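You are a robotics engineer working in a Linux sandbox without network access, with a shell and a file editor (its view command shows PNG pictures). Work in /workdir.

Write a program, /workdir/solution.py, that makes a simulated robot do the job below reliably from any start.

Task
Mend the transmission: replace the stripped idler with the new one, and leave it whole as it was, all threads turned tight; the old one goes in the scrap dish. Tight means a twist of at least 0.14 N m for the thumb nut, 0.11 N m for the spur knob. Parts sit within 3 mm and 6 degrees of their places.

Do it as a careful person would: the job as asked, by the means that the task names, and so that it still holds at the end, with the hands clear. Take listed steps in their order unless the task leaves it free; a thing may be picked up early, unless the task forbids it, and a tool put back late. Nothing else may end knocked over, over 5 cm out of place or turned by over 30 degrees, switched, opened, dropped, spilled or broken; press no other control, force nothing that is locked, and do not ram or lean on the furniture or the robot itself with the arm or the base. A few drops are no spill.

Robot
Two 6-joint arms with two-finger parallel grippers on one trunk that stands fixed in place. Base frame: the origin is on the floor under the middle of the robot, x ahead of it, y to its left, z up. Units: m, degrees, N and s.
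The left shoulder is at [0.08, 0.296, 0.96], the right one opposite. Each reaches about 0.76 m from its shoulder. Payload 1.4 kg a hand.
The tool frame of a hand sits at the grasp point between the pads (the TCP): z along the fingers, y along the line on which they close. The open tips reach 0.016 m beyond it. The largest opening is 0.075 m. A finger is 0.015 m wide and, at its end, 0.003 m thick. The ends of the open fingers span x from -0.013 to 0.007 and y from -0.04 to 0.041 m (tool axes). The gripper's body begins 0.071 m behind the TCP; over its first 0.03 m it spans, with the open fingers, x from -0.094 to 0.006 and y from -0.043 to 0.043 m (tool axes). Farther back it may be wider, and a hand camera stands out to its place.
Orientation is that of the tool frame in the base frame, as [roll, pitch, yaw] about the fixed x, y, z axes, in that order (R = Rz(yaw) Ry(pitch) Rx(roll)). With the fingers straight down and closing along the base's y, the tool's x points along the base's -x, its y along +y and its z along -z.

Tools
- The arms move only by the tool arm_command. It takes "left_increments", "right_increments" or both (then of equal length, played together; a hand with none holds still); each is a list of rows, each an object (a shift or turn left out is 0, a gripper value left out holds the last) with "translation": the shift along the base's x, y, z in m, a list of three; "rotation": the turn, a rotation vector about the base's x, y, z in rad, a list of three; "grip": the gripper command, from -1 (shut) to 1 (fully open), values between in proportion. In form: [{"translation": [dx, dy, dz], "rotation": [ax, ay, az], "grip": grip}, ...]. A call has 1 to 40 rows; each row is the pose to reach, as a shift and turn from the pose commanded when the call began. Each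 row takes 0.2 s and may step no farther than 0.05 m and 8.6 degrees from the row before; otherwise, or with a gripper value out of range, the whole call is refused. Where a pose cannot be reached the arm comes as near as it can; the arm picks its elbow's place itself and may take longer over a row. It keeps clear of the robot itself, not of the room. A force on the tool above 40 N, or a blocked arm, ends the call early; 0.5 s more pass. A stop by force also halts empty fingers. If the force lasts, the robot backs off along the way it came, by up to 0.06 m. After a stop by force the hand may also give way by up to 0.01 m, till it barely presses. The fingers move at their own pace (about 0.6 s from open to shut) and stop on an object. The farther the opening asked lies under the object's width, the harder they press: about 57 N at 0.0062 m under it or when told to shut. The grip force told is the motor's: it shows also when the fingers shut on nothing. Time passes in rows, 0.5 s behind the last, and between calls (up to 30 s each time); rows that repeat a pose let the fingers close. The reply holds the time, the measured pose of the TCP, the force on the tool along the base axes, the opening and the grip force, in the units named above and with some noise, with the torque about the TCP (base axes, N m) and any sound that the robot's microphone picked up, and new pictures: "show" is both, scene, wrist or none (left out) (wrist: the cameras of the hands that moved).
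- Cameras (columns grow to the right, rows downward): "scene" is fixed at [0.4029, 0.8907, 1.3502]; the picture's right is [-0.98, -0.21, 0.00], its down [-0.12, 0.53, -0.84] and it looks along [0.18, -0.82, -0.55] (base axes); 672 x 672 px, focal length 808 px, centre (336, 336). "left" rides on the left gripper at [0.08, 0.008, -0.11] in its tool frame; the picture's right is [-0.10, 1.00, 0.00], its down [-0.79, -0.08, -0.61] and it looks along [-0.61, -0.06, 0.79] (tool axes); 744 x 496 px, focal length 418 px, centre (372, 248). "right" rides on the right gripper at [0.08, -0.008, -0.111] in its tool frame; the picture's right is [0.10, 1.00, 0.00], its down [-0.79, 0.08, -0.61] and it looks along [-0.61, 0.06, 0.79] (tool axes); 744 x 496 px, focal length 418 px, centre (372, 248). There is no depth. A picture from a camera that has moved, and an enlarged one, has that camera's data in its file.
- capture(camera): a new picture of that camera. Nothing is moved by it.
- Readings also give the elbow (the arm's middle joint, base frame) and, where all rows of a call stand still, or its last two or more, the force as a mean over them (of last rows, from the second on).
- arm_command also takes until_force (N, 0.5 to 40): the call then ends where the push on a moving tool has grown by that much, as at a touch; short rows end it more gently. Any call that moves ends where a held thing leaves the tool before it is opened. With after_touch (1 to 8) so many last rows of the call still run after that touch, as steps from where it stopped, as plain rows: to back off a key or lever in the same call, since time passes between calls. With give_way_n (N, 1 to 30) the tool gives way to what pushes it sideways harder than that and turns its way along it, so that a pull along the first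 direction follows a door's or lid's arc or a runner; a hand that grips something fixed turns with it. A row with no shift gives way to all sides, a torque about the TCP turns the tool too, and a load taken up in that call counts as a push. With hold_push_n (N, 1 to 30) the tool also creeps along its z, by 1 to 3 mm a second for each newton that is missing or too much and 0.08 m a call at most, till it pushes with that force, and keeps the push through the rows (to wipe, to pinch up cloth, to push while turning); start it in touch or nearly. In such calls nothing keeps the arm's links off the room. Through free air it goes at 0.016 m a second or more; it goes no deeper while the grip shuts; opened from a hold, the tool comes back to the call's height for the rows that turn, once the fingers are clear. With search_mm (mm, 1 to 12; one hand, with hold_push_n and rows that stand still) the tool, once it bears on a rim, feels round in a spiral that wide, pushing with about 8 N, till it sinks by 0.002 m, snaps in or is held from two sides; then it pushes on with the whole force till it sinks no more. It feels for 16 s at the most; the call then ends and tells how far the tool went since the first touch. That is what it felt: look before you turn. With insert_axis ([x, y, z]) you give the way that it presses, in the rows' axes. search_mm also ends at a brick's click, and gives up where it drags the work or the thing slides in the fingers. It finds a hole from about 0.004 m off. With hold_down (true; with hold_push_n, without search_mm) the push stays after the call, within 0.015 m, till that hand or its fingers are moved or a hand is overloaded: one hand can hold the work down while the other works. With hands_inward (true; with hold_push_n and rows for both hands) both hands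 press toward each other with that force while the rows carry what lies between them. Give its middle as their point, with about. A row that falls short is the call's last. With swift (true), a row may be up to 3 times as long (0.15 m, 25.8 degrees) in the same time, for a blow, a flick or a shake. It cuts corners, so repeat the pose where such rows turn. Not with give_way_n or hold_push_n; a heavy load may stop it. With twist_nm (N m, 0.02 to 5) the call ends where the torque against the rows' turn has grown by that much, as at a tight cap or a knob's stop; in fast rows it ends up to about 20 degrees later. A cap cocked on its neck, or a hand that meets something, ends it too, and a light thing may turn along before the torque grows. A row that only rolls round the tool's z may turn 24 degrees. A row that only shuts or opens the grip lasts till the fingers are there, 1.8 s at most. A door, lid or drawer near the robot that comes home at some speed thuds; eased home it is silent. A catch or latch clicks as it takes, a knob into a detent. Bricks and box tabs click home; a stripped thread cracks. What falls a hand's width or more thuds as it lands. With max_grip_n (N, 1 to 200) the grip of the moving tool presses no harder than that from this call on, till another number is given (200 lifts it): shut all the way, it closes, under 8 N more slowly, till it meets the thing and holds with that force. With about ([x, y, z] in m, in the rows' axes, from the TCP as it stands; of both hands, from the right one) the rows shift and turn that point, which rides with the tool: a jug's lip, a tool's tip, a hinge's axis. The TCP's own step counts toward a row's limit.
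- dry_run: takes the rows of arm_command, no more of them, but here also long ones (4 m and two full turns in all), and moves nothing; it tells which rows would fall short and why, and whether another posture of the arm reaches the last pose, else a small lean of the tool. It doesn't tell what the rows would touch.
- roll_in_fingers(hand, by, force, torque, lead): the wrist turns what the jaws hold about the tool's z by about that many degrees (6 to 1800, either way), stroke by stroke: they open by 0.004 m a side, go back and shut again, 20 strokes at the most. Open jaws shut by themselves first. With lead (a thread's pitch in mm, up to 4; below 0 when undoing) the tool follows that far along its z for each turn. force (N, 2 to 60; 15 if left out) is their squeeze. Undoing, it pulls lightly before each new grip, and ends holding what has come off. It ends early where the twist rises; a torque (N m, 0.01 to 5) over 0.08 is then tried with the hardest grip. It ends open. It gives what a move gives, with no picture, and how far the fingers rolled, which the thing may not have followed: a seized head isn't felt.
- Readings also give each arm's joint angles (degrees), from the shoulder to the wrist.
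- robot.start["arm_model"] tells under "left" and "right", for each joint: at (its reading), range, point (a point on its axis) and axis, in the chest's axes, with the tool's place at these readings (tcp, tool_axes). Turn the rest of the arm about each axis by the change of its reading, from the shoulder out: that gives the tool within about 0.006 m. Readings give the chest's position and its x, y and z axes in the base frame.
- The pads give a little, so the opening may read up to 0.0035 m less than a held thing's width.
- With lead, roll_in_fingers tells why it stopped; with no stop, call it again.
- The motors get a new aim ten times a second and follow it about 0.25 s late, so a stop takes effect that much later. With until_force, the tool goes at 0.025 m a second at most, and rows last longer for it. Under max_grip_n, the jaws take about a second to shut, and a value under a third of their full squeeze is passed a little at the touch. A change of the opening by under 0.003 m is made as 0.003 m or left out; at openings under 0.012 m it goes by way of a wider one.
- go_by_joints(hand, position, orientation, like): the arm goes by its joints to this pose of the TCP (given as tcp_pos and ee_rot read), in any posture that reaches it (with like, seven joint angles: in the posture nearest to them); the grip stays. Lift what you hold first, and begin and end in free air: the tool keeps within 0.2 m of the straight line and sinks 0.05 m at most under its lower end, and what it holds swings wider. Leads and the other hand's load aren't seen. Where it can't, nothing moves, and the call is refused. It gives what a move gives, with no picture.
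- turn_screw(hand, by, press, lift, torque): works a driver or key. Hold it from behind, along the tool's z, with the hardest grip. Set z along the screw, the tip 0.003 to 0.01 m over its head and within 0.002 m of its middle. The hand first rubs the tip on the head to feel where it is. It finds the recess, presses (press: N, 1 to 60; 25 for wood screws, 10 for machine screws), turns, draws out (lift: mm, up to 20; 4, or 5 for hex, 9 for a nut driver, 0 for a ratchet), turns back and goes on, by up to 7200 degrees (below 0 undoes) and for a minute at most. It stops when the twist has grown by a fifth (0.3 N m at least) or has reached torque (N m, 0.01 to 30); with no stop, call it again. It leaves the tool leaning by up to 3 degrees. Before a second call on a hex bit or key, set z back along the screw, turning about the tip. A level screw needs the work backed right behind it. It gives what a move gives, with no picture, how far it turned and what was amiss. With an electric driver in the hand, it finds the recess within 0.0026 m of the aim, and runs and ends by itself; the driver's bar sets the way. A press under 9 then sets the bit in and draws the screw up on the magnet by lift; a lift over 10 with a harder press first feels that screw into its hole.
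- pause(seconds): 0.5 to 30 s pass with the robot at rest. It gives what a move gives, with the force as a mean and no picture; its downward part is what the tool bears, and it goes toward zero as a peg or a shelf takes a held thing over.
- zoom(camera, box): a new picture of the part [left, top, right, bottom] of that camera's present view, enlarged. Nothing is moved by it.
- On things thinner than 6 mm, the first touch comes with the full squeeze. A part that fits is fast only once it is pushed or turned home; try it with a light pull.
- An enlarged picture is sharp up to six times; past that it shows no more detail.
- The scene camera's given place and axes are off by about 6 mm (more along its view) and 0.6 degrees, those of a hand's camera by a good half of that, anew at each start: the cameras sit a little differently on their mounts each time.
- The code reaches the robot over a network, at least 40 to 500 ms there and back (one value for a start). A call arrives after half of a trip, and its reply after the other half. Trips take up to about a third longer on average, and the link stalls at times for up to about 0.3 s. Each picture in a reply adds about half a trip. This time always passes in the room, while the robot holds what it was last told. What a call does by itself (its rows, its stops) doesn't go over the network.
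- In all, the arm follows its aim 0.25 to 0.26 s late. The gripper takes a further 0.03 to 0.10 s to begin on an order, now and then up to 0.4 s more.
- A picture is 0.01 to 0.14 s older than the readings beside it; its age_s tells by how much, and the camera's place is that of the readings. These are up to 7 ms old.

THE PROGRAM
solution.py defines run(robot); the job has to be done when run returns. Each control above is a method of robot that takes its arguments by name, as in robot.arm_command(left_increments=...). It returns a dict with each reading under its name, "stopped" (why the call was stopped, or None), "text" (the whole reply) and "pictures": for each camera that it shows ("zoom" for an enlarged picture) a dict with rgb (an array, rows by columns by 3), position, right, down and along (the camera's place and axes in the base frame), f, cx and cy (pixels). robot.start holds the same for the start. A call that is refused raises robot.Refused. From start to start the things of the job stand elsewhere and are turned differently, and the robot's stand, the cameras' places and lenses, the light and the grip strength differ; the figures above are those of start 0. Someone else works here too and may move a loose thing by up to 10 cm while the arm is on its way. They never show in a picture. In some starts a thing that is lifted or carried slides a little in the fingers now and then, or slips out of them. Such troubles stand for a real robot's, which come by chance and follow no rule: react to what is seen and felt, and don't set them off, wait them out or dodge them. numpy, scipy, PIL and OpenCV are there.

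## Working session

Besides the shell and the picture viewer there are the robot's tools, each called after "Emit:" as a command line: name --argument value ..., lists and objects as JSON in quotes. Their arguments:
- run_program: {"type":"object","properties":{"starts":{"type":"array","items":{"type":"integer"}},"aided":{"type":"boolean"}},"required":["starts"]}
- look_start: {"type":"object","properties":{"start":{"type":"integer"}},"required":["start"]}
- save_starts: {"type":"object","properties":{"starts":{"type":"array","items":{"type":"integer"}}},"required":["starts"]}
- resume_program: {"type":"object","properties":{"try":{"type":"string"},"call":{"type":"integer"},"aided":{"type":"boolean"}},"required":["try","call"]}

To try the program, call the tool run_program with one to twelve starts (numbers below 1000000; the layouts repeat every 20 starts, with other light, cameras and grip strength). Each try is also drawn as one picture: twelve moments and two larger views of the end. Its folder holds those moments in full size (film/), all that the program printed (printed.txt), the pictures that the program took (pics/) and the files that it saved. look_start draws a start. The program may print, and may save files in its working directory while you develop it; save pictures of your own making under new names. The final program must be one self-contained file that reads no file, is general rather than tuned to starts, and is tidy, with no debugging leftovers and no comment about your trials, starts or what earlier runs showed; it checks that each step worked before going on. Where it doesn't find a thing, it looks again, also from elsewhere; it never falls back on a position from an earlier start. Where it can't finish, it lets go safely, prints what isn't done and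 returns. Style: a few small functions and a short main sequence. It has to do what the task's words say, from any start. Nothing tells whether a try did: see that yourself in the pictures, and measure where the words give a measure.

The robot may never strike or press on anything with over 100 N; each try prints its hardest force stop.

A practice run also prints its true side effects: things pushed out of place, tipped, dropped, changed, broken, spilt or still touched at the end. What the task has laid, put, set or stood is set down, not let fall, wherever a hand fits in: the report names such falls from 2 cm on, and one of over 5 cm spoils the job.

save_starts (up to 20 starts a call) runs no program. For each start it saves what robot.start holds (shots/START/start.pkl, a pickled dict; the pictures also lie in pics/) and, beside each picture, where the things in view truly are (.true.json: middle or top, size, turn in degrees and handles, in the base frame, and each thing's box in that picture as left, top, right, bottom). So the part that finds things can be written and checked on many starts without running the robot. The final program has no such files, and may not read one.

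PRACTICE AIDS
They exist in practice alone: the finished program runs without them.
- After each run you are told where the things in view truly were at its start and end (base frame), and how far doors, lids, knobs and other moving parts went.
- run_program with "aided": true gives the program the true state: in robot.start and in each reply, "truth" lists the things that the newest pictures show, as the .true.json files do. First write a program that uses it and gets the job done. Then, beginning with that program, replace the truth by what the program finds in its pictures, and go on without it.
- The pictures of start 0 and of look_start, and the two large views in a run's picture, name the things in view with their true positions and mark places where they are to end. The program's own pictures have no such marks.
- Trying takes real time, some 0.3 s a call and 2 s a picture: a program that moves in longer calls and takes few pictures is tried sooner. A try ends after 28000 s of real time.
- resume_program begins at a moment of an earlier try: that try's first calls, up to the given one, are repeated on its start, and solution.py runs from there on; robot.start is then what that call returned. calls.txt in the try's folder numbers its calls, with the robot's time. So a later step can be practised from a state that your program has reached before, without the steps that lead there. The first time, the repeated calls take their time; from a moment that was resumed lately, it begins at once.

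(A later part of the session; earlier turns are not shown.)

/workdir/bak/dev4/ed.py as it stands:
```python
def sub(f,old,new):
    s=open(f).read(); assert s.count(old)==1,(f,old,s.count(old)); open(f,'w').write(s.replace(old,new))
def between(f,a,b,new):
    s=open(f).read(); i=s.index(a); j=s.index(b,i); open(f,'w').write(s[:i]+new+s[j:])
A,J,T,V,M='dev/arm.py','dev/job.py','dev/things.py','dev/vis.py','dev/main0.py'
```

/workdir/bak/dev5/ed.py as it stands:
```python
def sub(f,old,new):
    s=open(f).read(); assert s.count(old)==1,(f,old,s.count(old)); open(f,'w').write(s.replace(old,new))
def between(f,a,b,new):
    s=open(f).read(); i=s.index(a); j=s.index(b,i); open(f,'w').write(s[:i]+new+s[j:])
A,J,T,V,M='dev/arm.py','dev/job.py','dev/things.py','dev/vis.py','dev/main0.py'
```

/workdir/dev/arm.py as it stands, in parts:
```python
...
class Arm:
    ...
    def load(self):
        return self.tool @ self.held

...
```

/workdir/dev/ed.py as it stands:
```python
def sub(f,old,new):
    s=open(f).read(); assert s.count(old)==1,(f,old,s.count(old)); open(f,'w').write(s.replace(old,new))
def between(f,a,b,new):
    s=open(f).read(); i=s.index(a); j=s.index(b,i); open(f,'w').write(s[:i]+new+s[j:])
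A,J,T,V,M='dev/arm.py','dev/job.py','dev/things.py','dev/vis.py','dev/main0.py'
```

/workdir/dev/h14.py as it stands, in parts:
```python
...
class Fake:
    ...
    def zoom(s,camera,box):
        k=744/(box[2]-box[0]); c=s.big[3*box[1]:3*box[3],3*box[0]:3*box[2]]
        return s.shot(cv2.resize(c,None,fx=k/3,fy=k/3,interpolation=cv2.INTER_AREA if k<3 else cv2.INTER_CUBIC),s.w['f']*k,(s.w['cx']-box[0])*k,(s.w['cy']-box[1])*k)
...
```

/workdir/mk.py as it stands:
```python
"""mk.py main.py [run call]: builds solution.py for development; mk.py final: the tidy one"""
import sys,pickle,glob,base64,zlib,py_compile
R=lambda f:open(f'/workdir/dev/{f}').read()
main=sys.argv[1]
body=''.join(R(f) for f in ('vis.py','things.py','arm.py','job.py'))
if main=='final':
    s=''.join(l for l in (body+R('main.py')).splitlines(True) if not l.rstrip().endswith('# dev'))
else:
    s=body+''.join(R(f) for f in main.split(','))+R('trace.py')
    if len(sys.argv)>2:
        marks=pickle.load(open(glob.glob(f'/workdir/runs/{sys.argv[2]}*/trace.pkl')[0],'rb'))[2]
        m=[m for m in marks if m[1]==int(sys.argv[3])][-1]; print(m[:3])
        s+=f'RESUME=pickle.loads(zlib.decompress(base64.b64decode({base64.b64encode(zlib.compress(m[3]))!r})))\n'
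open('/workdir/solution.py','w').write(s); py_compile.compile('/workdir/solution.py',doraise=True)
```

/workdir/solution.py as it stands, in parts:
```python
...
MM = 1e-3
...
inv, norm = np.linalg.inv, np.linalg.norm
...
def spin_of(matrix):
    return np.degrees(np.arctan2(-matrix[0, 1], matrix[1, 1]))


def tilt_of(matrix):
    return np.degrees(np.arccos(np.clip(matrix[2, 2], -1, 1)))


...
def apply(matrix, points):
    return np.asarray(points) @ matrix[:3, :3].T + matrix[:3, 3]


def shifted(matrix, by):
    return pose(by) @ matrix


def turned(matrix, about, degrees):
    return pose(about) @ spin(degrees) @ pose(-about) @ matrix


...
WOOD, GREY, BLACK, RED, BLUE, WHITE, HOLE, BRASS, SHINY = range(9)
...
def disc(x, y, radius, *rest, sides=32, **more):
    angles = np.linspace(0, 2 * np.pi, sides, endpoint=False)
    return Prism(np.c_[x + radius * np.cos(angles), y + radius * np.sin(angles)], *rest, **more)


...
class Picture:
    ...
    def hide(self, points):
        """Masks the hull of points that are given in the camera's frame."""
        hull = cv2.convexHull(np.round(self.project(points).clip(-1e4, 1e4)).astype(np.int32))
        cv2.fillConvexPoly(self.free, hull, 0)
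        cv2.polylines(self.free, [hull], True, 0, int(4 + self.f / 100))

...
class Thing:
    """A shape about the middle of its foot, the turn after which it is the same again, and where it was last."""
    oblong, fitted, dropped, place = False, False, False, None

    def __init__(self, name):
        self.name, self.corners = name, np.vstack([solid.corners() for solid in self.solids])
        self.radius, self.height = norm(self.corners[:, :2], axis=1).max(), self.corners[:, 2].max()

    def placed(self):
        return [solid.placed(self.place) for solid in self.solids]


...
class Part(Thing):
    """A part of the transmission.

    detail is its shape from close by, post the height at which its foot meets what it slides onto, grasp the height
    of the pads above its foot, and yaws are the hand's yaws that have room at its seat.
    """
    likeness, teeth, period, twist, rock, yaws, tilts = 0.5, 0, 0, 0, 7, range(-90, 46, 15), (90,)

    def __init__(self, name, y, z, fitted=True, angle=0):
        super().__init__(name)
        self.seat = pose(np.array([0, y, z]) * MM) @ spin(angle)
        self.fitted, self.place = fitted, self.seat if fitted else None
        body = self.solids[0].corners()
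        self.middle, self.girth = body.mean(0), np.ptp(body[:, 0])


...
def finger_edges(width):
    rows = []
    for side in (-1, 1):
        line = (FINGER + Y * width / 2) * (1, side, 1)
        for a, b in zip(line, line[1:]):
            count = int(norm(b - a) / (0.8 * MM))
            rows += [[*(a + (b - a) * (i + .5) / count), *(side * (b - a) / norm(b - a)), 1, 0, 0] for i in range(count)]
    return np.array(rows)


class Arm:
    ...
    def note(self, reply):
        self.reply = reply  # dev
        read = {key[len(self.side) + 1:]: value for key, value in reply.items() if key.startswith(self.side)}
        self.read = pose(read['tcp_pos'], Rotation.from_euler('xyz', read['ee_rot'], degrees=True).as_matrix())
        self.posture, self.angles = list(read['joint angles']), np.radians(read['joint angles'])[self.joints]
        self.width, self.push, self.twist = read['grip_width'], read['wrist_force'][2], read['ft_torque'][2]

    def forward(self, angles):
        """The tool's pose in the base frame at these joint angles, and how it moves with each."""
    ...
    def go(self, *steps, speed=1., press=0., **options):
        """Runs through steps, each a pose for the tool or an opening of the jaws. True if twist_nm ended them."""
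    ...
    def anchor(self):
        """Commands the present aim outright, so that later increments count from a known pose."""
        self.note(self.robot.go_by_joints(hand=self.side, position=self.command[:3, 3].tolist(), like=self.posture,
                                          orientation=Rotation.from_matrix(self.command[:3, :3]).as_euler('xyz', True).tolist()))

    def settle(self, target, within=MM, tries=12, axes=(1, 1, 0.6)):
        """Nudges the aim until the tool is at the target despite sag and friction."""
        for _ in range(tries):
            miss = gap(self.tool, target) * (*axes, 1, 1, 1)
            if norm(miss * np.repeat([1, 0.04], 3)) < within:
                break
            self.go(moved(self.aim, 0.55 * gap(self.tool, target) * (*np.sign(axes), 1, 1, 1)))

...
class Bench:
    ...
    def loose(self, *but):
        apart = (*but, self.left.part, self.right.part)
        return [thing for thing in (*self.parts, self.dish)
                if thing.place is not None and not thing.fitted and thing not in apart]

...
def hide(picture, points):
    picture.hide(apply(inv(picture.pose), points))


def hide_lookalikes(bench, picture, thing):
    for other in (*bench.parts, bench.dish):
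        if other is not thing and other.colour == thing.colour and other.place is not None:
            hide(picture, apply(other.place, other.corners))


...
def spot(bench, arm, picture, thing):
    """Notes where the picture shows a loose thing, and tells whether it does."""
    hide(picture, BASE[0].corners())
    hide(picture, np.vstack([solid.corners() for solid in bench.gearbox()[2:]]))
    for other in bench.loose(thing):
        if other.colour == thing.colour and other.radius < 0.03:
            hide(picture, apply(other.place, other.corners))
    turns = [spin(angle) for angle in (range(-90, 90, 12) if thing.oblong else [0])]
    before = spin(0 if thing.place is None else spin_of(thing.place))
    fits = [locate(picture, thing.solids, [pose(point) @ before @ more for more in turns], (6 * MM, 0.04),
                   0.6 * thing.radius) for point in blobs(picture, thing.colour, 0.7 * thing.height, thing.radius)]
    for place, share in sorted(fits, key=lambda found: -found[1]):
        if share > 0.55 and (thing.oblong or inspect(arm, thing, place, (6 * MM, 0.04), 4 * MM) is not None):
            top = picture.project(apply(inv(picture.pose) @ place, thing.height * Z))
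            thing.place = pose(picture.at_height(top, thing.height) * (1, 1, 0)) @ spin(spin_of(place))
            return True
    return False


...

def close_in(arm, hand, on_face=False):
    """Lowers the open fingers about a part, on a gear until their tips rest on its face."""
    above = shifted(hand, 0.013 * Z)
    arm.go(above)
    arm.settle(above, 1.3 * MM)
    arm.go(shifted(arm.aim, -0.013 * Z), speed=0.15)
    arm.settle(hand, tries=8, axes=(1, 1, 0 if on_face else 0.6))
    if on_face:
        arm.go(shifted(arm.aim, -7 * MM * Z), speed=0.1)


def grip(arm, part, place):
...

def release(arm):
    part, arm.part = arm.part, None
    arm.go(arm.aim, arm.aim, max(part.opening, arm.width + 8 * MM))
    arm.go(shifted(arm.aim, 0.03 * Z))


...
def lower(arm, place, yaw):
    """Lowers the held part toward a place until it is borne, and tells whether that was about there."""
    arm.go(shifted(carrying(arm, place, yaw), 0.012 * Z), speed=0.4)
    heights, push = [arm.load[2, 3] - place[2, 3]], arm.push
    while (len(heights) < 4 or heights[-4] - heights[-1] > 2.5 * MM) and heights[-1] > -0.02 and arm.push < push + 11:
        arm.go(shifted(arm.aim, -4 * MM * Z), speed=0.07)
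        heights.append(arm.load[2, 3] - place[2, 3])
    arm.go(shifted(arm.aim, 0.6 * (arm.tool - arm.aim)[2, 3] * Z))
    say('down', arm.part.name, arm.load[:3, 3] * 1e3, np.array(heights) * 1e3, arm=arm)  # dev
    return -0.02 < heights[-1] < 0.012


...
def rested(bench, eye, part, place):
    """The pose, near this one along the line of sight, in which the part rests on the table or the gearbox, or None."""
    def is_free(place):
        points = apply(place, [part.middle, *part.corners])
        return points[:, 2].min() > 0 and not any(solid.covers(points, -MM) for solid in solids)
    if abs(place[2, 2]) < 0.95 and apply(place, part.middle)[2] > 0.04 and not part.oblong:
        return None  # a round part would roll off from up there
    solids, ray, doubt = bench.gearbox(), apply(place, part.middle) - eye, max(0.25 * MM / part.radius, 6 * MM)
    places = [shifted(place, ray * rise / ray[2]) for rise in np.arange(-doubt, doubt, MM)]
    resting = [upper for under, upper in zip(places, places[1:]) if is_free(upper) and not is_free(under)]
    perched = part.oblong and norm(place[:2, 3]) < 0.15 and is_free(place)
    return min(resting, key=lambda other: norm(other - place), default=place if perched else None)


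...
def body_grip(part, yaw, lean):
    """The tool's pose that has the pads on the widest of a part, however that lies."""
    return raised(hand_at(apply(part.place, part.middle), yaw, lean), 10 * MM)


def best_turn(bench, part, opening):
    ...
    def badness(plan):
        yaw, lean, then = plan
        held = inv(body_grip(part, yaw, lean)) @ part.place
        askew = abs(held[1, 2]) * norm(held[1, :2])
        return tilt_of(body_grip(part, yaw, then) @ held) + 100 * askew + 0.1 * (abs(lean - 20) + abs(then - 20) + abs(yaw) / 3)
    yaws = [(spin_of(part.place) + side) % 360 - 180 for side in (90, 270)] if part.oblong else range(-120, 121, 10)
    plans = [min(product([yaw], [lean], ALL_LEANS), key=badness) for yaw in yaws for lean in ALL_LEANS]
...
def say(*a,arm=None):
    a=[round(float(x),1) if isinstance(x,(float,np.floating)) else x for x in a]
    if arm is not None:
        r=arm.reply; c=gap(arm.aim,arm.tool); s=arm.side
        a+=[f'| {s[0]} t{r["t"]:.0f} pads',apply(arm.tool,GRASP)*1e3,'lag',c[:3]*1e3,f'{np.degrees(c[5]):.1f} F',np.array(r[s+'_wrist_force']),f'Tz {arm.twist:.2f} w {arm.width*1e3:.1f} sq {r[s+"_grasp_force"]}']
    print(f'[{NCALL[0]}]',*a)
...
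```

```bash
cd /workdir; cat > dev/k6.py <<'E'
import pickle,glob,sys
import numpy as np
np.set_printoptions(precision=1,suppress=True,linewidth=220)
for f in sorted(glob.glob('/workdir/runs/0[34]*/log.txt')):
    t=open(f).read()
    if 'passed its limit' not in t: continue
    L=t.split('\n'); log=pickle.load(open(f.replace('log.txt','trace.pkl'),'rb'))[1]
    for i,l in enumerate(L):
        if 'STOPPED' in l and 'passed its limit' in l:
            print('==',f.split('/')[-2]); print('\n'.join(x[:230] for x in L[i-2:i+3] if not x.startswith('Trouble')))
            n=int(l[1:l.index(']')])
            for c,name,k,o in log:
                if n-2<=c<=n and name=='arm_command':
                    rows=k.get('left_increments') or k.get('right_increments'); s='left' if 'left_increments' in k else 'right'
                    print('    ',c,len(rows),[(np.round(np.array(r['translation'])*1e3,1).tolist(),r.get('grip') and round(r['grip'],2)) for r in rows[:4]],'F',o[s+'_wrist_force'],'w',o[s+'_grip_width'])
E
python3 dev/k6.py | cut -c1-260
```

```text
== 037_start64
[194] park left thumb nut [-90.  95.   0.] -45.0 36.7
[202] down left thumb nut [-89.2  95.1  -0.1] [13.5  8.7  4.1  0.8  0.4 -0.  -0.9] | l t490 pads [-89.1  95.1   9.7] lag [0.7 0.2 5.3] 0.3 F [-2.2 -0.1  9.2] Tz -0.01 w 18.8 sq 50.0
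[203] STOPPED stopped in row 3 (left hand): the force on the tool passed its limit at 40 N (the readings are from after the stop); the commanded pose is now the measured one
[203] MISHAP the left arm stopped in row 3 (left hand): the force on the tool passed its limit at 40 N (the readings are from after the stop); the commanded pose is now the measured one | l t491 pads [-90.4  95.7   8.1] lag [0. 0.
     201 2 [([-0.0, 0.0, -2.0], None), ([-0.0, 0.0, -4.0], None)] F [-4.6, 2.2, 20.2] w 0.0188
     202 1 [([0.0, -0.0, 6.7], None)] F [-2.2, -0.1, 9.2] w 0.0188
     203 3 [([0.0, 0.0, 0.0], None), ([0.0, 0.0, 0.0], None), ([0.0, 0.0, 0.0], -0.12)] F [0.5, -0.7, 0.3] w 0.0327
== 038_start61
[128] #32 n3 f418 share 0.79 d [-0.6 -1.6  3. ] [ 0.4 -0.6  0. ]
[128] close up [-149.7 -158.5   12. ] 89.6 err [ 2.5 -7.2  0.1] yaw 69.0 tilt 90
[143] STOPPED stopped in row 1 (left hand): the force on the tool passed its limit at 40 N (the readings are from after the stop); the commanded pose is now the measured one
[143] MISHAP the left arm stopped in row 1 (left hand): the force on the tool passed its limit at 40 N (the readings are from after the stop); the commanded pose is now the measured one | l t283 pads [-149.9 -162.2   16.2] lag [0.
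     141 1 [([0.1, 0.2, -1.6], None)] F [-5.0, 10.9, 18.8] w 0.0394
     142 1 [([0.1, 0.3, -1.5], None)] F [-6.1, 11.6, 19.3] w 0.0394
     143 1 [([0.0, 0.0, 0.0], -1.0)] F [0.0, -0.7, 1.4] w 0.0194
== 038_start64
[525] close up [-3.8 -0.9 16.4] 1.2 err [ 14.2 -93.9  -5.4] yaw 24.0 tilt 29
[541] body grip | r t1042 pads [-4.8  0.1 23.3] lag [ 0.4  3.8 42.8] -0.5 F [-4.5 -5.9 14.6] Tz -0.11 w 55.1 sq 50.3
[542] STOPPED stopped in row 13 (right hand): the force on the tool passed its limit at 40 N (the readings are from after the stop); the commanded pose is now the measured one
[542] MISHAP the right arm stopped in row 13 (right hand): the force on the tool passed its limit at 40 N (the readings are from after the stop); the commanded pose is now the measured one | r t1046 pads [-2.6 -1.4 26.3] lag [0. 0
     540 1 [([0.0, -0.4, -4.0], None)] F [-3.8, -5.3, 13.3] w 0.0703
     541 1 [([0.0, 0.0, 0.0], -1.0)] F [-4.5, -5.9, 14.6] w 0.0551
     542 13 [([0.0, 0.0, 11.5], None), ([0.1, 0.1, 23.0], None), ([0.1, 0.1, 34.5], None), ([0.1, 0.1, 46.0], None)] F [4.1, 4.1, 1.7] w 0.0548
== 038_start64
Not done: fit the cover, fit the left thumb nut, fit the right thumb nut, fit the spur gear, fit the spur knob
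FAILED at step 11
[547] STOPPED stopped in row 5 (right hand): the force on the tool passed its limit at 40 N (the readings are from after the stop); the commanded pose is now the measured one
[547] MISHAP the right arm stopped in row 5 (right hand): the force on the tool passed its limit at 40 N (the readings are from after the stop); the commanded pose is now the measured one | r t1055 pads [-3.6 -1.  27.7] lag [0. 0.
     545 14 [([0.0, 0.0, 5.6], None), ([0.0, 0.0, 11.2], None), ([0.1, 0.1, 16.9], None), ([0.1, 0.1, 22.5], None)] F [-11.5, -9.1, -16.0] w 0.0548
     547 22 [([0.0, 0.0, 0.0], None), ([-6.0, -8.9, 0.0], None), ([-12.0, -17.7, 0.0], None), ([-18.0, -26.6, 0.0], None)] F [-7.2, -6.4, 0.2] w 0.0551
== 038_start64
   truth top gear [ 0. 30. 40.] -89.0 0; output gear [  0. -29.  31.] -90.0 0; idler [ 0.  7. 31.] 129.0 0; transmission cover [-18.  98.  22.] 24.0 29; spur gear [-106.  105.    7.] -74.0 0; thumb nut [-74.   4.   7.] -35.0 0; th
[551] == recovered
[552] STOPPED stopped in row 4 (right hand): the force on the tool passed its limit at 40 N (the readings are from after the stop); the commanded pose is now the measured one
[552] MISHAP the right arm stopped in row 4 (right hand): the force on the tool passed its limit at 40 N (the readings are from after the stop); the commanded pose is now the measured one | r t1064 pads [-3.5 -1.2 27.8] lag [0. 0.
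     550 13 [([0.0, 0.0, 5.9], None), ([0.0, 0.0, 11.9], None), ([0.0, 0.1, 17.8], None), ([0.1, 0.1, 23.8], None)] F [-6.0, -4.2, -23.8] w 0.0551
     552 21 [([0.0, 0.0, 0.0], None), ([-6.6, -9.9, -0.0], None), ([-13.2, -19.7, -0.0], None), ([-19.8, -29.6, -0.0], None)] F [-3.9, -5.0, 0.5] w 0.0554
== 039_start78
[410] #48 n4 f418 share 0.58 d [ 2.2  3.8 -4.3] [ 2.9  7.7 -0.7]
[410] close up [-147.5  -48.2    8. ] 10.4 err [-4.8  3.5  3.5] yaw 2.0 tilt 0
[424] STOPPED stopped in row 3 (right hand): the force on the tool passed its limit at 40 N (the readings are from after the stop); the commanded pose is now the measured one
MISHAP Mishap('the right arm stopped in row 3 (right hand): the force on the tool passed its limit at 40 N (the readings are from after the stop); the commanded pose is now the measured one')

     422 1 [([-1.1, -0.8, -2.9], None)] F [-4.2, -8.4, 11.9] w 0.0442
     423 1 [([-0.6, -1.0, -2.9], None)] F [-0.9, -1.4, 13.3] w 0.0442
     424 3 [([0.0, 0.0, -4.3], None), ([0.1, 0.1, -8.6], None), ([0.1, 0.1, -13.0], None)] F [0.5, 2.4, 0.2] w 0.0439
== 041_start76
[356] park right thumb nut [-150.   50.    0.] -15.0 34.9
[364] down right thumb nut [-145.8   50.4   -1.6] [13.7  9.2  4.6  0.4 -1.1 -1.7 -2.5] | l t910 pads [-145.3   49.8    8.6] lag [3.8 0.4 4.7] 0.3 F [-4.2  0.   5.8] Tz 0.03 w 18.6 sq 53.0
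[365] STOPPED stopped in row 3 (left hand): the force on the tool passed its limit at 40 N (the readings are from after the stop); the commanded pose is now the measured one
[365] MISHAP the left arm stopped in row 3 (left hand): the force on the tool passed its limit at 40 N (the readings are from after the stop); the commanded pose is now the measured one | l t912 pads [-144.7   50.5    8.7] lag [0.
     363 2 [([0.0, -0.0, -2.0], None), ([0.0, -0.0, -4.0], None)] F [-10.0, 1.4, 18.0] w 0.0186
     364 1 [([-0.1, 0.0, 5.5], None)] F [-4.2, 0.0, 5.8] w 0.0186
     365 3 [([0.0, 0.0, 0.0], None), ([0.0, 0.0, 0.0], None), ([0.0, 0.0, 0.0], -0.12)] F [0.1, -0.4, -0.9] w 0.0335
== 041_start79
[863] #157 n2 f1013 share 0.81 d [0. 0. 0.] [0.3 0.1 0.2]
[863] seen spur gear [ 1.2 -2.  -2.4  0.3  0.5 -0.2] err [-0.8  2.6 -2.4] yaw 30.0 tilt 0
[877] STOPPED stopped in row 1 (left hand): the force on the tool passed its limit at 40 N (the readings are from after the stop); the commanded pose is now the measured one
[877] MISHAP the left arm stopped in row 1 (left hand): the force on the tool passed its limit at 40 N (the readings are from after the stop); the commanded pose is now the measured one | l t1668 pads [-57.7 153.8  13. ] lag [0. 0
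     875 1 [([-0.8, -0.1, -0.1], None)] F [0.3, -0.7, 2.3] w 0.0325
     876 2 [([0.0, -0.0, -3.5], None), ([0.0, -0.0, -7.1], None)] F [-2.8, -0.6, 13.1] w 0.0325
     877 1 [([0.0, 0.0, 0.0], -1.0)] F [-0.1, 0.4, -0.3] w 0.0163
```

```bash
cd /workdir; python3 - <<'E'
import sys; sys.path.insert(0,'dev')
from ed import *
sub(J,'''def close_in(arm, hand, on_face=False):''','''def ease(arm):
    """Takes most of the pressure off the fingers, short of lifting them."""
    arm.go(shifted(arm.aim, 0.8 * (arm.tool - arm.aim)[2, 3] * Z))


def close_in(arm, hand, on_face=False):''')
sub(J,"""        arm.go(shifted(arm.aim, -7 * MM * Z), speed=0.1)
""","""        arm.go(shifted(arm.aim, -7 * MM * Z), speed=0.1)
        ease(arm)
""")
sub(J,"""    arm.go(shifted(arm.aim, 0.6 * (arm.tool - arm.aim)[2, 3] * Z))
    say('down'""","""    ease(arm)
    say('down'""")
E
python3 mk.py final; wc -l solution.py; awk 'length>120{print FILENAME":"FNR": "length": "$0}' solution.py; grep -n "say\|trace\|checkpoint\|truth\|import\|os\.\|print" solution.py
```

```text
1381 solution.py
solution.py:322: 123:         disc(0, -29, 23, 22, 32.2, BRASS, sides=16, sharp=False), disc(0, -29, 10, 32, 41.2, BRASS, sides=12, sharp=False)]
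solution.py:436: 121:             rows += [[*(a + (b - a) * (i + .5) / count), *(side * (b - a) / norm(b - a)), 1, 0, 0] for i in range(count)]
solution.py:506: 121:         return inv(self.box) @ self.forward(self.angles + self.errors)[0] @ inv(self.forward(self.angles)[0]) @ self.read
solution.py:551: 129:                                           orientation=Rotation.from_matrix(self.command[:3, :3]).as_euler('xyz', True).tolist()))
solution.py:569: 123:             reply = self.robot.zoom(camera=self.side, box=np.r_[middle - half, middle + half].round().astype(int).tolist())
solution.py:648: 125:     near, far = (turned(one, one[:3, 3], (spin_of(other) - spin_of(one)) / 2) for one, other in ((start, end), (end, start)))
solution.py:1080: 128:         return tilt_of(body_grip(part, yaw, then) @ held) + 100 * askew + 0.1 * (abs(lean - 20) + abs(then - 20) + abs(yaw) / 3)
6:from itertools import islice, product
8:import cv2
9:import numpy as np
10:from scipy.spatial.transform import Rotation
1351:            print(f'Trouble: {mishap}')
1378:            print('Not done:', ', '.join(name for name, *_ in steps[done:]))
```

```bash
cd /workdir; python3 - <<'E'
import sys; sys.path.insert(0,'dev')
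from ed import *
sub(T,"""        disc(0, -29, 23, 22, 32.2, BRASS, sides=16, sharp=False), disc(0, -29, 10, 32, 41.2, BRASS, sides=12, sharp=False)]""",
"""        disc(0, -29, 23, 22, 32.2, BRASS, sides=16, sharp=False),
        disc(0, -29, 10, 32, 41.2, BRASS, sides=12, sharp=False)]""")
sub(T,'''    """A shape about the middle of its foot, the turn after which it is the same again, and where it was last."""''',
'''    """A shape about the middle of its foot, and the pose in which it was last seen or left."""''')
between(T,'''    """A part of the transmission.''','''    likeness, teeth,''','''    """A part of the transmission.

    detail: its shape from close by; likeness: the share of these edges that has to show;
    period: the turn after which it fits again; tilts: the slants at which it can lie after a fall;
    grasp: the pads' place above its foot; width, opening: of the jaws, shut on it and open about it;
    post: the height at which its foot meets what it slides onto; rock: how far it is turned to and fro on the way;
    yaws: the hand's yaws that have room at its seat; twist: what it is tightened with (N m), if it has a thread.
    """
''')
sub(A,"""            count = int(norm(b - a) / (0.8 * MM))
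            rows += [[*(a + (b - a) * (i + .5) / count), *(side * (b - a) / norm(b - a)), 1, 0, 0] for i in range(count)]
""","""            count, way = int(norm(b - a) / (0.8 * MM)), side * (b - a) / norm(b - a)
            rows += [[*(a + (b - a) * (i + .5) / count), *way, 1, 0, 0] for i in range(count)]
""")
sub(A,"""        return inv(self.box) @ self.forward(self.angles + self.errors)[0] @ inv(self.forward(self.angles)[0]) @ self.read
""","""        correction = self.forward(self.angles + self.errors)[0] @ inv(self.forward(self.angles)[0])
        return inv(self.box) @ correction @ self.read
""")
between(A,"        self.note(self.robot.go_by_joints(","\n    def settle","""        angles = Rotation.from_matrix(self.command[:3, :3]).as_euler('xyz', degrees=True)
        self.note(self.robot.go_by_joints(hand=self.side, position=self.command[:3, 3].tolist(),
                                          orientation=angles.tolist(), like=self.posture))
""")
sub(A,"""            reply = self.robot.zoom(camera=self.side, box=np.r_[middle - half, middle + half].round().astype(int).tolist())
""","""            box = np.r_[middle - half, middle + half].round().astype(int)
            reply = self.robot.zoom(camera=self.side, box=box.tolist())
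""")
sub(J,"""    near, far = (turned(one, one[:3, 3], (spin_of(other) - spin_of(one)) / 2) for one, other in ((start, end), (end, start)))
""","""    half = (spin_of(end) - spin_of(start)) / 2
    near, far = turned(start, start[:3, 3], half), turned(end, end[:3, 3], -half)
""")
sub(J,"""        askew = abs(held[1, 2]) * norm(held[1, :2])
        return tilt_of(body_grip(part, yaw, then) @ held) + 100 * askew + 0.1 * (abs(lean - 20) + abs(then - 20) + abs(yaw) / 3)
""","""        askew, strain = abs(held[1, 2]) * norm(held[1, :2]), abs(lean - 20) + abs(then - 20) + abs(yaw) / 3
        return tilt_of(body_grip(part, yaw, then) @ held) + 100 * askew + 0.1 * strain
""")
sub(J,"""    for other in bench.loose(thing):
        if other.colour == thing.colour and other.radius < 0.03:
            hide(picture, apply(other.place, other.corners))
""","""    hide_lookalikes(bench, picture, thing)
""")
sub(J,"""        return None  # a round part would roll off from up there""","""        return None  # a round part on its side would roll off from up there""")
E
python3 mk.py final; wc -l solution.py; awk 'length>120{print FILENAME":"FNR": "length": "$0}' solution.py; python3 - <<'E'
import ast,builtins,re
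s=open('/workdir/solution.py').read(); t=ast.parse(s)
names=set(dir(builtins))
for n in ast.walk(t):
    if isinstance(n,(ast.FunctionDef,ast.ClassDef)): names.add(n.name)
    if isinstance(n,ast.Name) and isinstance(n.ctx,ast.Store): names.add(n.id)
    if isinstance(n,ast.arg): names.add(n.arg)
    if isinstance(n,ast.alias): names.add(n.asname or n.name)
    if isinstance(n,ast.ExceptHandler) and n.name: names.add(n.name)
print('undefined',{n.id for n in ast.walk(t) if isinstance(n,ast.Name) and n.id not in names})
defs=[n.name for n in ast.walk(t) if isinstance(n,(ast.FunctionDef,ast.ClassDef))]+[n.id for b in t.body if isinstance(b,ast.Assign) for n in ast.walk(b) if isinstance(n,ast.Name) and isinstance(n.ctx,ast.Store)]
print('unused',[d for d in defs if len(re.findall(r'\b'+d+r'\b',s))<2])
print('longest',sorted(((n.end_lineno-n.lineno+1,n.name) for n in ast.walk(t) if isinstance(n,ast.FunctionDef)),reverse=True)[:6])
E
cp solution.py bak/final_043.py; cp -r dev bak/dev6
```

```text
1387 solution.py
undefined set()
unused ['run']
longest [(26, 'go'), (25, 'put_on'), (24, 'fit'), (21, 'feel_home'), (19, 'turn_over'), (18, 'look')]
```

Emit:
run_program --starts '[112,113,114,115,116,117,118,119,120,121,122,123]'

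```text
start 112: the program ran to its end; ended at 1710 s after 777 calls; force stops 0; side effects: none; picture: runs/043_start112/film.png
truly, at the start (base frame, m): idler middle [0.247, 0.083, 0.749], turned -60.0 degrees; transmission cover middle [0.41, 0.202, 0.775], turned -90.0 degrees; spur gear middle [0.41, 0.232, 0.796], turned -90.0 degrees; thumb nut middle [0.41, 0.272, 0.793], turned -90.0 degrees; thumb nut middle [0.41, 0.132, 0.793], turned -90.0 degrees; spur knob middle [0.41, 0.232, 0.81], turned -90.0 degrees; gear scrap top [0.389, -0.059, 0.744], turned -88.0 degrees; scrap dish middle [0.389, -0.059, 0.752], turned -88.0 degrees
truly, at the end (base frame, m): transmission cover middle [0.41, 0.201, 0.775], turned -90.0 degrees; spur gear middle [0.41, 0.232, 0.796], turned -89.0 degrees; thumb nut middle [0.41, 0.272, 0.793], turned -61.0 degrees; thumb nut middle [0.41, 0.132, 0.793], turned -164.0 degrees; spur knob middle [0.41, 0.232, 0.81], turned -153.0 degrees; stripped idler middle [0.392, -0.065, 0.753], turned -34.0 degrees; gear scrap top [0.389, -0.059, 0.744], turned -88.0 degrees

start 113: the program ran to its end; ended at 1741 s after 902 calls; force stops 0; side effects: none; picture: runs/043_start113/film.png
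truly, at the start (base frame, m): idler middle [0.301, 0.028, 0.749], turned -29.0 degrees; transmission cover middle [0.51, 0.052, 0.775], turned -90.0 degrees; spur gear middle [0.51, 0.082, 0.796], turned -90.0 degrees; thumb nut middle [0.51, 0.122, 0.793], turned -90.0 degrees; thumb nut middle [0.51, -0.018, 0.793], turned -90.0 degrees; spur knob middle [0.51, 0.082, 0.81], turned -90.0 degrees; gear scrap top [0.392, -0.148, 0.744], turned -89.0 degrees; scrap dish middle [0.392, -0.148, 0.752], turned -89.0 degrees; leaflet middle [0.709, 0.022, 0.873], turned -78.0 degrees
truly, at the end (base frame, m): transmission cover middle [0.51, 0.051, 0.775], turned -91.0 degrees; spur gear middle [0.51, 0.082, 0.796], turned -90.0 degrees; thumb nut middle [0.51, 0.122, 0.793], turned -35.0 degrees; thumb nut middle [0.51, -0.018, 0.793], turned -106.0 degrees; spur knob middle [0.51, 0.082, 0.81], turned -16.0 degrees; stripped idler middle [0.395, -0.147, 0.753], turned -44.0 degrees; gear scrap top [0.392, -0.148, 0.744], turned -89.0 degrees; scrap dish middle [0.392, -0.148, 0.752], turned -89.0 degrees

start 114: the program ran to its end; ended at 1850 s after 784 calls; force stops 0; side effects: none; picture: runs/043_start114/film.png
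truly, at the start (base frame, m): idler middle [0.485, -0.082, 0.749], turned -120.0 degrees; transmission cover middle [0.51, 0.202, 0.775], turned -90.0 degrees; spur gear middle [0.51, 0.232, 0.796], turned -90.0 degrees; thumb nut middle [0.51, 0.272, 0.793], turned -90.0 degrees; thumb nut middle [0.51, 0.132, 0.793], turned -90.0 degrees; spur knob middle [0.51, 0.232, 0.81], turned -90.0 degrees; gear scrap top [0.647, -0.078, 0.744], turned -55.0 degrees; leaflet middle [0.697, 0.335, 0.873], turned -79.0 degrees; scrap dish middle [0.647, -0.078, 0.752], turned -55.0 degrees
truly, at the end (base frame, m): transmission cover middle [0.511, 0.202, 0.775], turned -90.0 degrees; spur gear middle [0.511, 0.232, 0.796], turned -88.0 degrees; thumb nut middle [0.51, 0.272, 0.793], turned -35.0 degrees; thumb nut middle [0.51, 0.132, 0.793], turned -36.0 degrees; spur knob middle [0.51, 0.232, 0.81], turned -145.0 degrees; stripped idler middle [0.653, -0.078, 0.753], turned -47.0 degrees; gear scrap top [0.647, -0.078, 0.744], turned -55.0 degrees

start 115: the program ran to its end; ended at 1564 s after 744 calls; force stops 0; side effects: none; picture: runs/043_start115/film.png
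truly, at the start (base frame, m): idler middle [0.319, 0.121, 0.749], turned 6.0 degrees; transmission cover middle [0.41, 0.252, 0.775], turned -90.0 degrees; spur gear middle [0.41, 0.282, 0.796], turned -90.0 degrees; thumb nut middle [0.41, 0.322, 0.793], turned -90.0 degrees; thumb nut middle [0.41, 0.182, 0.793], turned -90.0 degrees; spur knob middle [0.41, 0.282, 0.81], turned -90.0 degrees; gear scrap top [0.341, -0.007, 0.744], turned -100.0 degrees; scrap dish middle [0.341, -0.007, 0.752], turned -100.0 degrees; leaflet middle [0.669, 0.292, 0.873], turned -109.0 degrees
truly, at the end (base frame, m): transmission cover middle [0.41, 0.252, 0.775], turned -90.0 degrees; spur gear middle [0.41, 0.282, 0.796], turned -88.0 degrees; thumb nut middle [0.41, 0.322, 0.793], turned -28.0 degrees; thumb nut middle [0.41, 0.182, 0.793], turned -38.0 degrees; spur knob middle [0.41, 0.282, 0.81], turned -10.0 degrees; stripped idler middle [0.343, -0.01, 0.753], turned -34.0 degrees; gear scrap top [0.341, -0.007, 0.744], turned -100.0 degrees; leaflet middle [0.669, 0.292, 0.873], turned -109.0 degrees

start 116: the program ran to its end; ended at 1615 s after 805 calls; force stops 0; side effects: none; picture: runs/043_start116/film.png
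truly, at the start (base frame, m): idler middle [0.637, 0.087, 0.749], turned -51.0 degrees; transmission cover middle [0.51, 0.202, 0.775], turned -90.0 degrees; spur gear middle [0.51, 0.232, 0.796], turned -90.0 degrees; thumb nut middle [0.51, 0.272, 0.793], turned -90.0 degrees; thumb nut middle [0.51, 0.132, 0.793], turned -90.0 degrees; spur knob middle [0.51, 0.232, 0.81], turned -90.0 degrees; gear scrap top [0.422, -0.015, 0.744], turned -148.0 degrees; scrap dish middle [0.422, -0.015, 0.752], turned -148.0 degrees
truly, at the end (base frame, m): transmission cover middle [0.51, 0.202, 0.775], turned -90.0 degrees; spur gear middle [0.51, 0.232, 0.796], turned -89.0 degrees; thumb nut middle [0.51, 0.272, 0.793], turned -37.0 degrees; thumb nut middle [0.51, 0.132, 0.793], turned -38.0 degrees; spur knob middle [0.51, 0.232, 0.81], turned -14.0 degrees

start 117: the program ran to its end; ended at 1497 s after 714 calls; force stops 0; side effects: none; picture: runs/043_start117/film.png
truly, at the start (base frame, m): idler middle [0.475, -0.024, 0.749], turned 135.0 degrees; transmission cover middle [0.41, 0.152, 0.775], turned -90.0 degrees; spur gear middle [0.41, 0.182, 0.796], turned -90.0 degrees; thumb nut middle [0.41, 0.222, 0.793], turned -90.0 degrees; thumb nut middle [0.41, 0.082, 0.793], turned -90.0 degrees; spur knob middle [0.41, 0.182, 0.81], turned -90.0 degrees; gear scrap top [0.329, -0.097, 0.744], turned -86.0 degrees; scrap dish middle [0.329, -0.097, 0.752], turned -86.0 degrees
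truly, at the end (base frame, m): transmission cover middle [0.41, 0.152, 0.775], turned -90.0 degrees; spur gear middle [0.41, 0.182, 0.796], turned -88.0 degrees; thumb nut middle [0.41, 0.222, 0.793], turned -45.0 degrees; thumb nut middle [0.41, 0.082, 0.793], turned -164.0 degrees; spur knob middle [0.41, 0.182, 0.81], turned -142.0 degrees; stripped idler middle [0.335, -0.104, 0.753], turned -48.0 degrees; gear scrap top [0.33, -0.098, 0.744], turned -86.0 degrees; scrap dish middle [0.33, -0.098, 0.752], turned -86.0 degrees

start 118: the program ran to its end; ended at 1487 s after 717 calls; force stops 0; side effects: none; picture: runs/043_start118/film.png
truly, at the start (base frame, m): idler middle [0.467, -0.032, 0.749], turned -162.0 degrees; transmission cover middle [0.46, 0.202, 0.775], turned -90.0 degrees; spur gear middle [0.46, 0.232, 0.796], turned -90.0 degrees; thumb nut middle [0.46, 0.272, 0.793], turned -90.0 degrees; thumb nut middle [0.46, 0.132, 0.793], turned -90.0 degrees; spur knob middle [0.46, 0.232, 0.81], turned -90.0 degrees; gear scrap top [0.306, 0.076, 0.744], turned 54.0 degrees; scrap dish middle [0.306, 0.076, 0.752], turned 54.0 degrees
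truly, at the end (base frame, m): transmission cover middle [0.46, 0.202, 0.775], turned -90.0 degrees; spur gear middle [0.46, 0.232, 0.796], turned -88.0 degrees; thumb nut middle [0.46, 0.272, 0.793], turned -45.0 degrees; thumb nut middle [0.46, 0.132, 0.793], turned -171.0 degrees; spur knob middle [0.46, 0.232, 0.81], turned -19.0 degrees; stripped idler middle [0.309, 0.074, 0.753], turned -34.0 degrees; gear scrap top [0.307, 0.075, 0.744], turned 54.0 degrees; scrap dish middle [0.307, 0.075, 0.752], turned 54.0 degrees

start 119: the program ran to its end; ended at 1521 s after 733 calls; force stops 0; side effects: none; picture: runs/043_start119/film.png
truly, at the start (base frame, m): idler middle [0.495, 0.158, 0.749], turned -149.0 degrees; transmission cover middle [0.36, 0.152, 0.775], turned -90.0 degrees; spur gear middle [0.36, 0.182, 0.796], turned -90.0 degrees; thumb nut middle [0.36, 0.222, 0.793], turned -90.0 degrees; thumb nut middle [0.36, 0.082, 0.793], turned -90.0 degrees; spur knob middle [0.36, 0.182, 0.81], turned -90.0 degrees; gear scrap top [0.337, -0.056, 0.744], turned 111.0 degrees; scrap dish middle [0.337, -0.056, 0.752], turned 111.0 degrees; leaflet middle [0.642, 0.23, 0.873], turned -94.0 degrees
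truly, at the end (base frame, m): transmission cover middle [0.361, 0.152, 0.775], turned -90.0 degrees; spur gear middle [0.36, 0.183, 0.796], turned -87.0 degrees; thumb nut middle [0.36, 0.222, 0.793], turned -37.0 degrees; thumb nut middle [0.36, 0.082, 0.793], turned -168.0 degrees; spur knob middle [0.36, 0.182, 0.81], turned -151.0 degrees; stripped idler middle [0.342, -0.06, 0.753], turned -33.0 degrees; leaflet middle [0.642, 0.23, 0.873], turned -94.0 degrees
Trouble: the left arm stopped in row 7 (left hand): the held thing left the tool; the commanded pose is now the measured one

start 120: the program ran to its end; ended at 1858 s after 933 calls; force stops 0; side effects: none; picture: runs/043_start120/film.png
truly, at the start (base frame, m): idler middle [0.559, 0.036, 0.749], turned 127.0 degrees; transmission cover middle [0.56, 0.202, 0.775], turned -90.0 degrees; spur gear middle [0.56, 0.232, 0.796], turned -90.0 degrees; thumb nut middle [0.56, 0.272, 0.793], turned -90.0 degrees; thumb nut middle [0.56, 0.132, 0.793], turned -90.0 degrees; spur knob middle [0.56, 0.232, 0.81], turned -90.0 degrees; gear scrap top [0.528, -0.086, 0.744], turned -138.0 degrees; scrap dish middle [0.528, -0.086, 0.752], turned -138.0 degrees
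truly, at the end (base frame, m): transmission cover middle [0.56, 0.202, 0.775], turned -90.0 degrees; spur gear middle [0.56, 0.233, 0.796], turned -88.0 degrees; thumb nut middle [0.56, 0.272, 0.793], turned -49.0 degrees; thumb nut middle [0.56, 0.132, 0.793], turned -53.0 degrees; spur knob middle [0.56, 0.232, 0.81], turned -27.0 degrees; stripped idler middle [0.529, -0.087, 0.753], turned -48.0 degrees; gear scrap top [0.529, -0.085, 0.744], turned -138.0 degrees

start 121: the program ran to its end; ended at 1988 s after 817 calls; force stops 0; side effects: none; picture: runs/043_start121/film.png
truly, at the start (base frame, m): idler middle [0.286, 0.04, 0.749], turned -134.0 degrees; transmission cover middle [0.41, 0.102, 0.775], turned -90.0 degrees; spur gear middle [0.41, 0.132, 0.796], turned -90.0 degrees; thumb nut middle [0.41, 0.172, 0.793], turned -90.0 degrees; thumb nut middle [0.41, 0.032, 0.793], turned -90.0 degrees; spur knob middle [0.41, 0.132, 0.81], turned -90.0 degrees; gear scrap top [0.442, -0.207, 0.744], turned -76.0 degrees; scrap dish middle [0.442, -0.207, 0.752], turned -76.0 degrees
truly, at the end (base frame, m): transmission cover middle [0.41, 0.103, 0.775], turned -90.0 degrees; spur gear middle [0.41, 0.132, 0.796], turned -88.0 degrees; thumb nut middle [0.41, 0.172, 0.793], turned -48.0 degrees; thumb nut middle [0.41, 0.032, 0.793], turned -34.0 degrees; spur knob middle [0.41, 0.132, 0.81], turned -148.0 degrees; stripped idler middle [0.447, -0.208, 0.753], turned -48.0 degrees; gear scrap top [0.442, -0.207, 0.744], turned -76.0 degrees; scrap dish middle [0.442, -0.207, 0.752], turned -76.0 degrees

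start 122: the program ran to its end; ended at 1590 s after 791 calls; force stops 0; side effects: none; picture: runs/043_start122/film.png
truly, at the start (base frame, m): idler middle [0.333, -0.038, 0.749], turned -23.0 degrees; transmission cover middle [0.51, 0.102, 0.775], turned -90.0 degrees; spur gear middle [0.51, 0.132, 0.796], turned -90.0 degrees; thumb nut middle [0.51, 0.172, 0.793], turned -90.0 degrees; thumb nut middle [0.51, 0.032, 0.793], turned -90.0 degrees; spur knob middle [0.51, 0.132, 0.81], turned -90.0 degrees; gear scrap top [0.524, -0.21, 0.744], turned -91.0 degrees; scrap dish middle [0.524, -0.21, 0.752], turned -91.0 degrees
truly, at the end (base frame, m): transmission cover middle [0.511, 0.101, 0.775], turned -90.0 degrees; spur gear middle [0.51, 0.132, 0.796], turned -88.0 degrees; thumb nut middle [0.51, 0.172, 0.793], turned -44.0 degrees; thumb nut middle [0.51, 0.032, 0.793], turned -61.0 degrees; spur knob middle [0.51, 0.132, 0.81], turned -143.0 degrees; stripped idler middle [0.53, -0.211, 0.753], turned -62.0 degrees; gear scrap top [0.525, -0.21, 0.744], turned -91.0 degrees; scrap dish middle [0.525, -0.21, 0.752], turned -91.0 degrees

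start 123: the program ran to its end; ended at 1768 s after 808 calls; force stops 0; side effects: none; picture: runs/043_start123/film.png
truly, at the start (base frame, m): idler middle [0.337, 0.302, 0.749], turned -113.0 degrees; transmission cover middle [0.51, 0.202, 0.775], turned -90.0 degrees; spur gear middle [0.51, 0.232, 0.796], turned -90.0 degrees; thumb nut middle [0.51, 0.272, 0.793], turned -90.0 degrees; thumb nut middle [0.51, 0.132, 0.793], turned -90.0 degrees; spur knob middle [0.51, 0.232, 0.81], turned -90.0 degrees; gear scrap top [0.498, -0.032, 0.744], turned 52.0 degrees; scrap dish middle [0.498, -0.032, 0.752], turned 52.0 degrees
truly, at the end (base frame, m): transmission cover middle [0.51, 0.202, 0.775], turned -90.0 degrees; spur gear middle [0.51, 0.232, 0.796], turned -89.0 degrees; thumb nut middle [0.51, 0.272, 0.793], turned -35.0 degrees; thumb nut middle [0.51, 0.132, 0.793], turned -177.0 degrees; spur knob middle [0.51, 0.232, 0.81], turned -21.0 degrees; stripped idler middle [0.499, -0.033, 0.753], turned -34.0 degrees; gear scrap top [0.498, -0.032, 0.744], turned 52.0 degrees
```

```bash
cd /workdir; cmp solution.py bak/final_043.py && echo same; for d in runs/043_start*; do echo "$d: $(wc -c < $d/printed.txt) bytes: $(head -c 200 $d/printed.txt)"; done; ls runs/043_start116 runs/043_start116/film; grep -il "crack\|thud" runs/043_start*/calls.txt; head -5 runs/043_start119/calls.txt | cut -c1-250
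```

```text
same
runs/043_start112: 0 bytes: 
runs/043_start113: 0 bytes: 
runs/043_start114: 0 bytes: 
runs/043_start115: 0 bytes: 
runs/043_start116: 0 bytes: 
runs/043_start117: 0 bytes: 
runs/043_start118: 0 bytes: 
runs/043_start119: 125 bytes: Trouble: the left arm stopped in row 7 (left hand): the held thing left the tool; the commanded pose is now the measured one
runs/043_start120: 0 bytes: 
runs/043_start121: 0 bytes: 
runs/043_start122: 0 bytes: 
runs/043_start123: 0 bytes: 
runs/043_start116:
calls.txt
film
film.png
pics
printed.txt
solution.py

runs/043_start116/film:
00_0s.png
01_50s.png
02_92s.png
03_168s.png
04_257s.png
05_367s.png
06_571s.png
07_745s.png
08_927s.png
09_1149s.png
10_1347s.png
11_1615s.png
1 3.5 s arm_command
2 5.3 s arm_command
3 5.4 s capture
4 8.3 s arm_command
5 8.3 s capture
```

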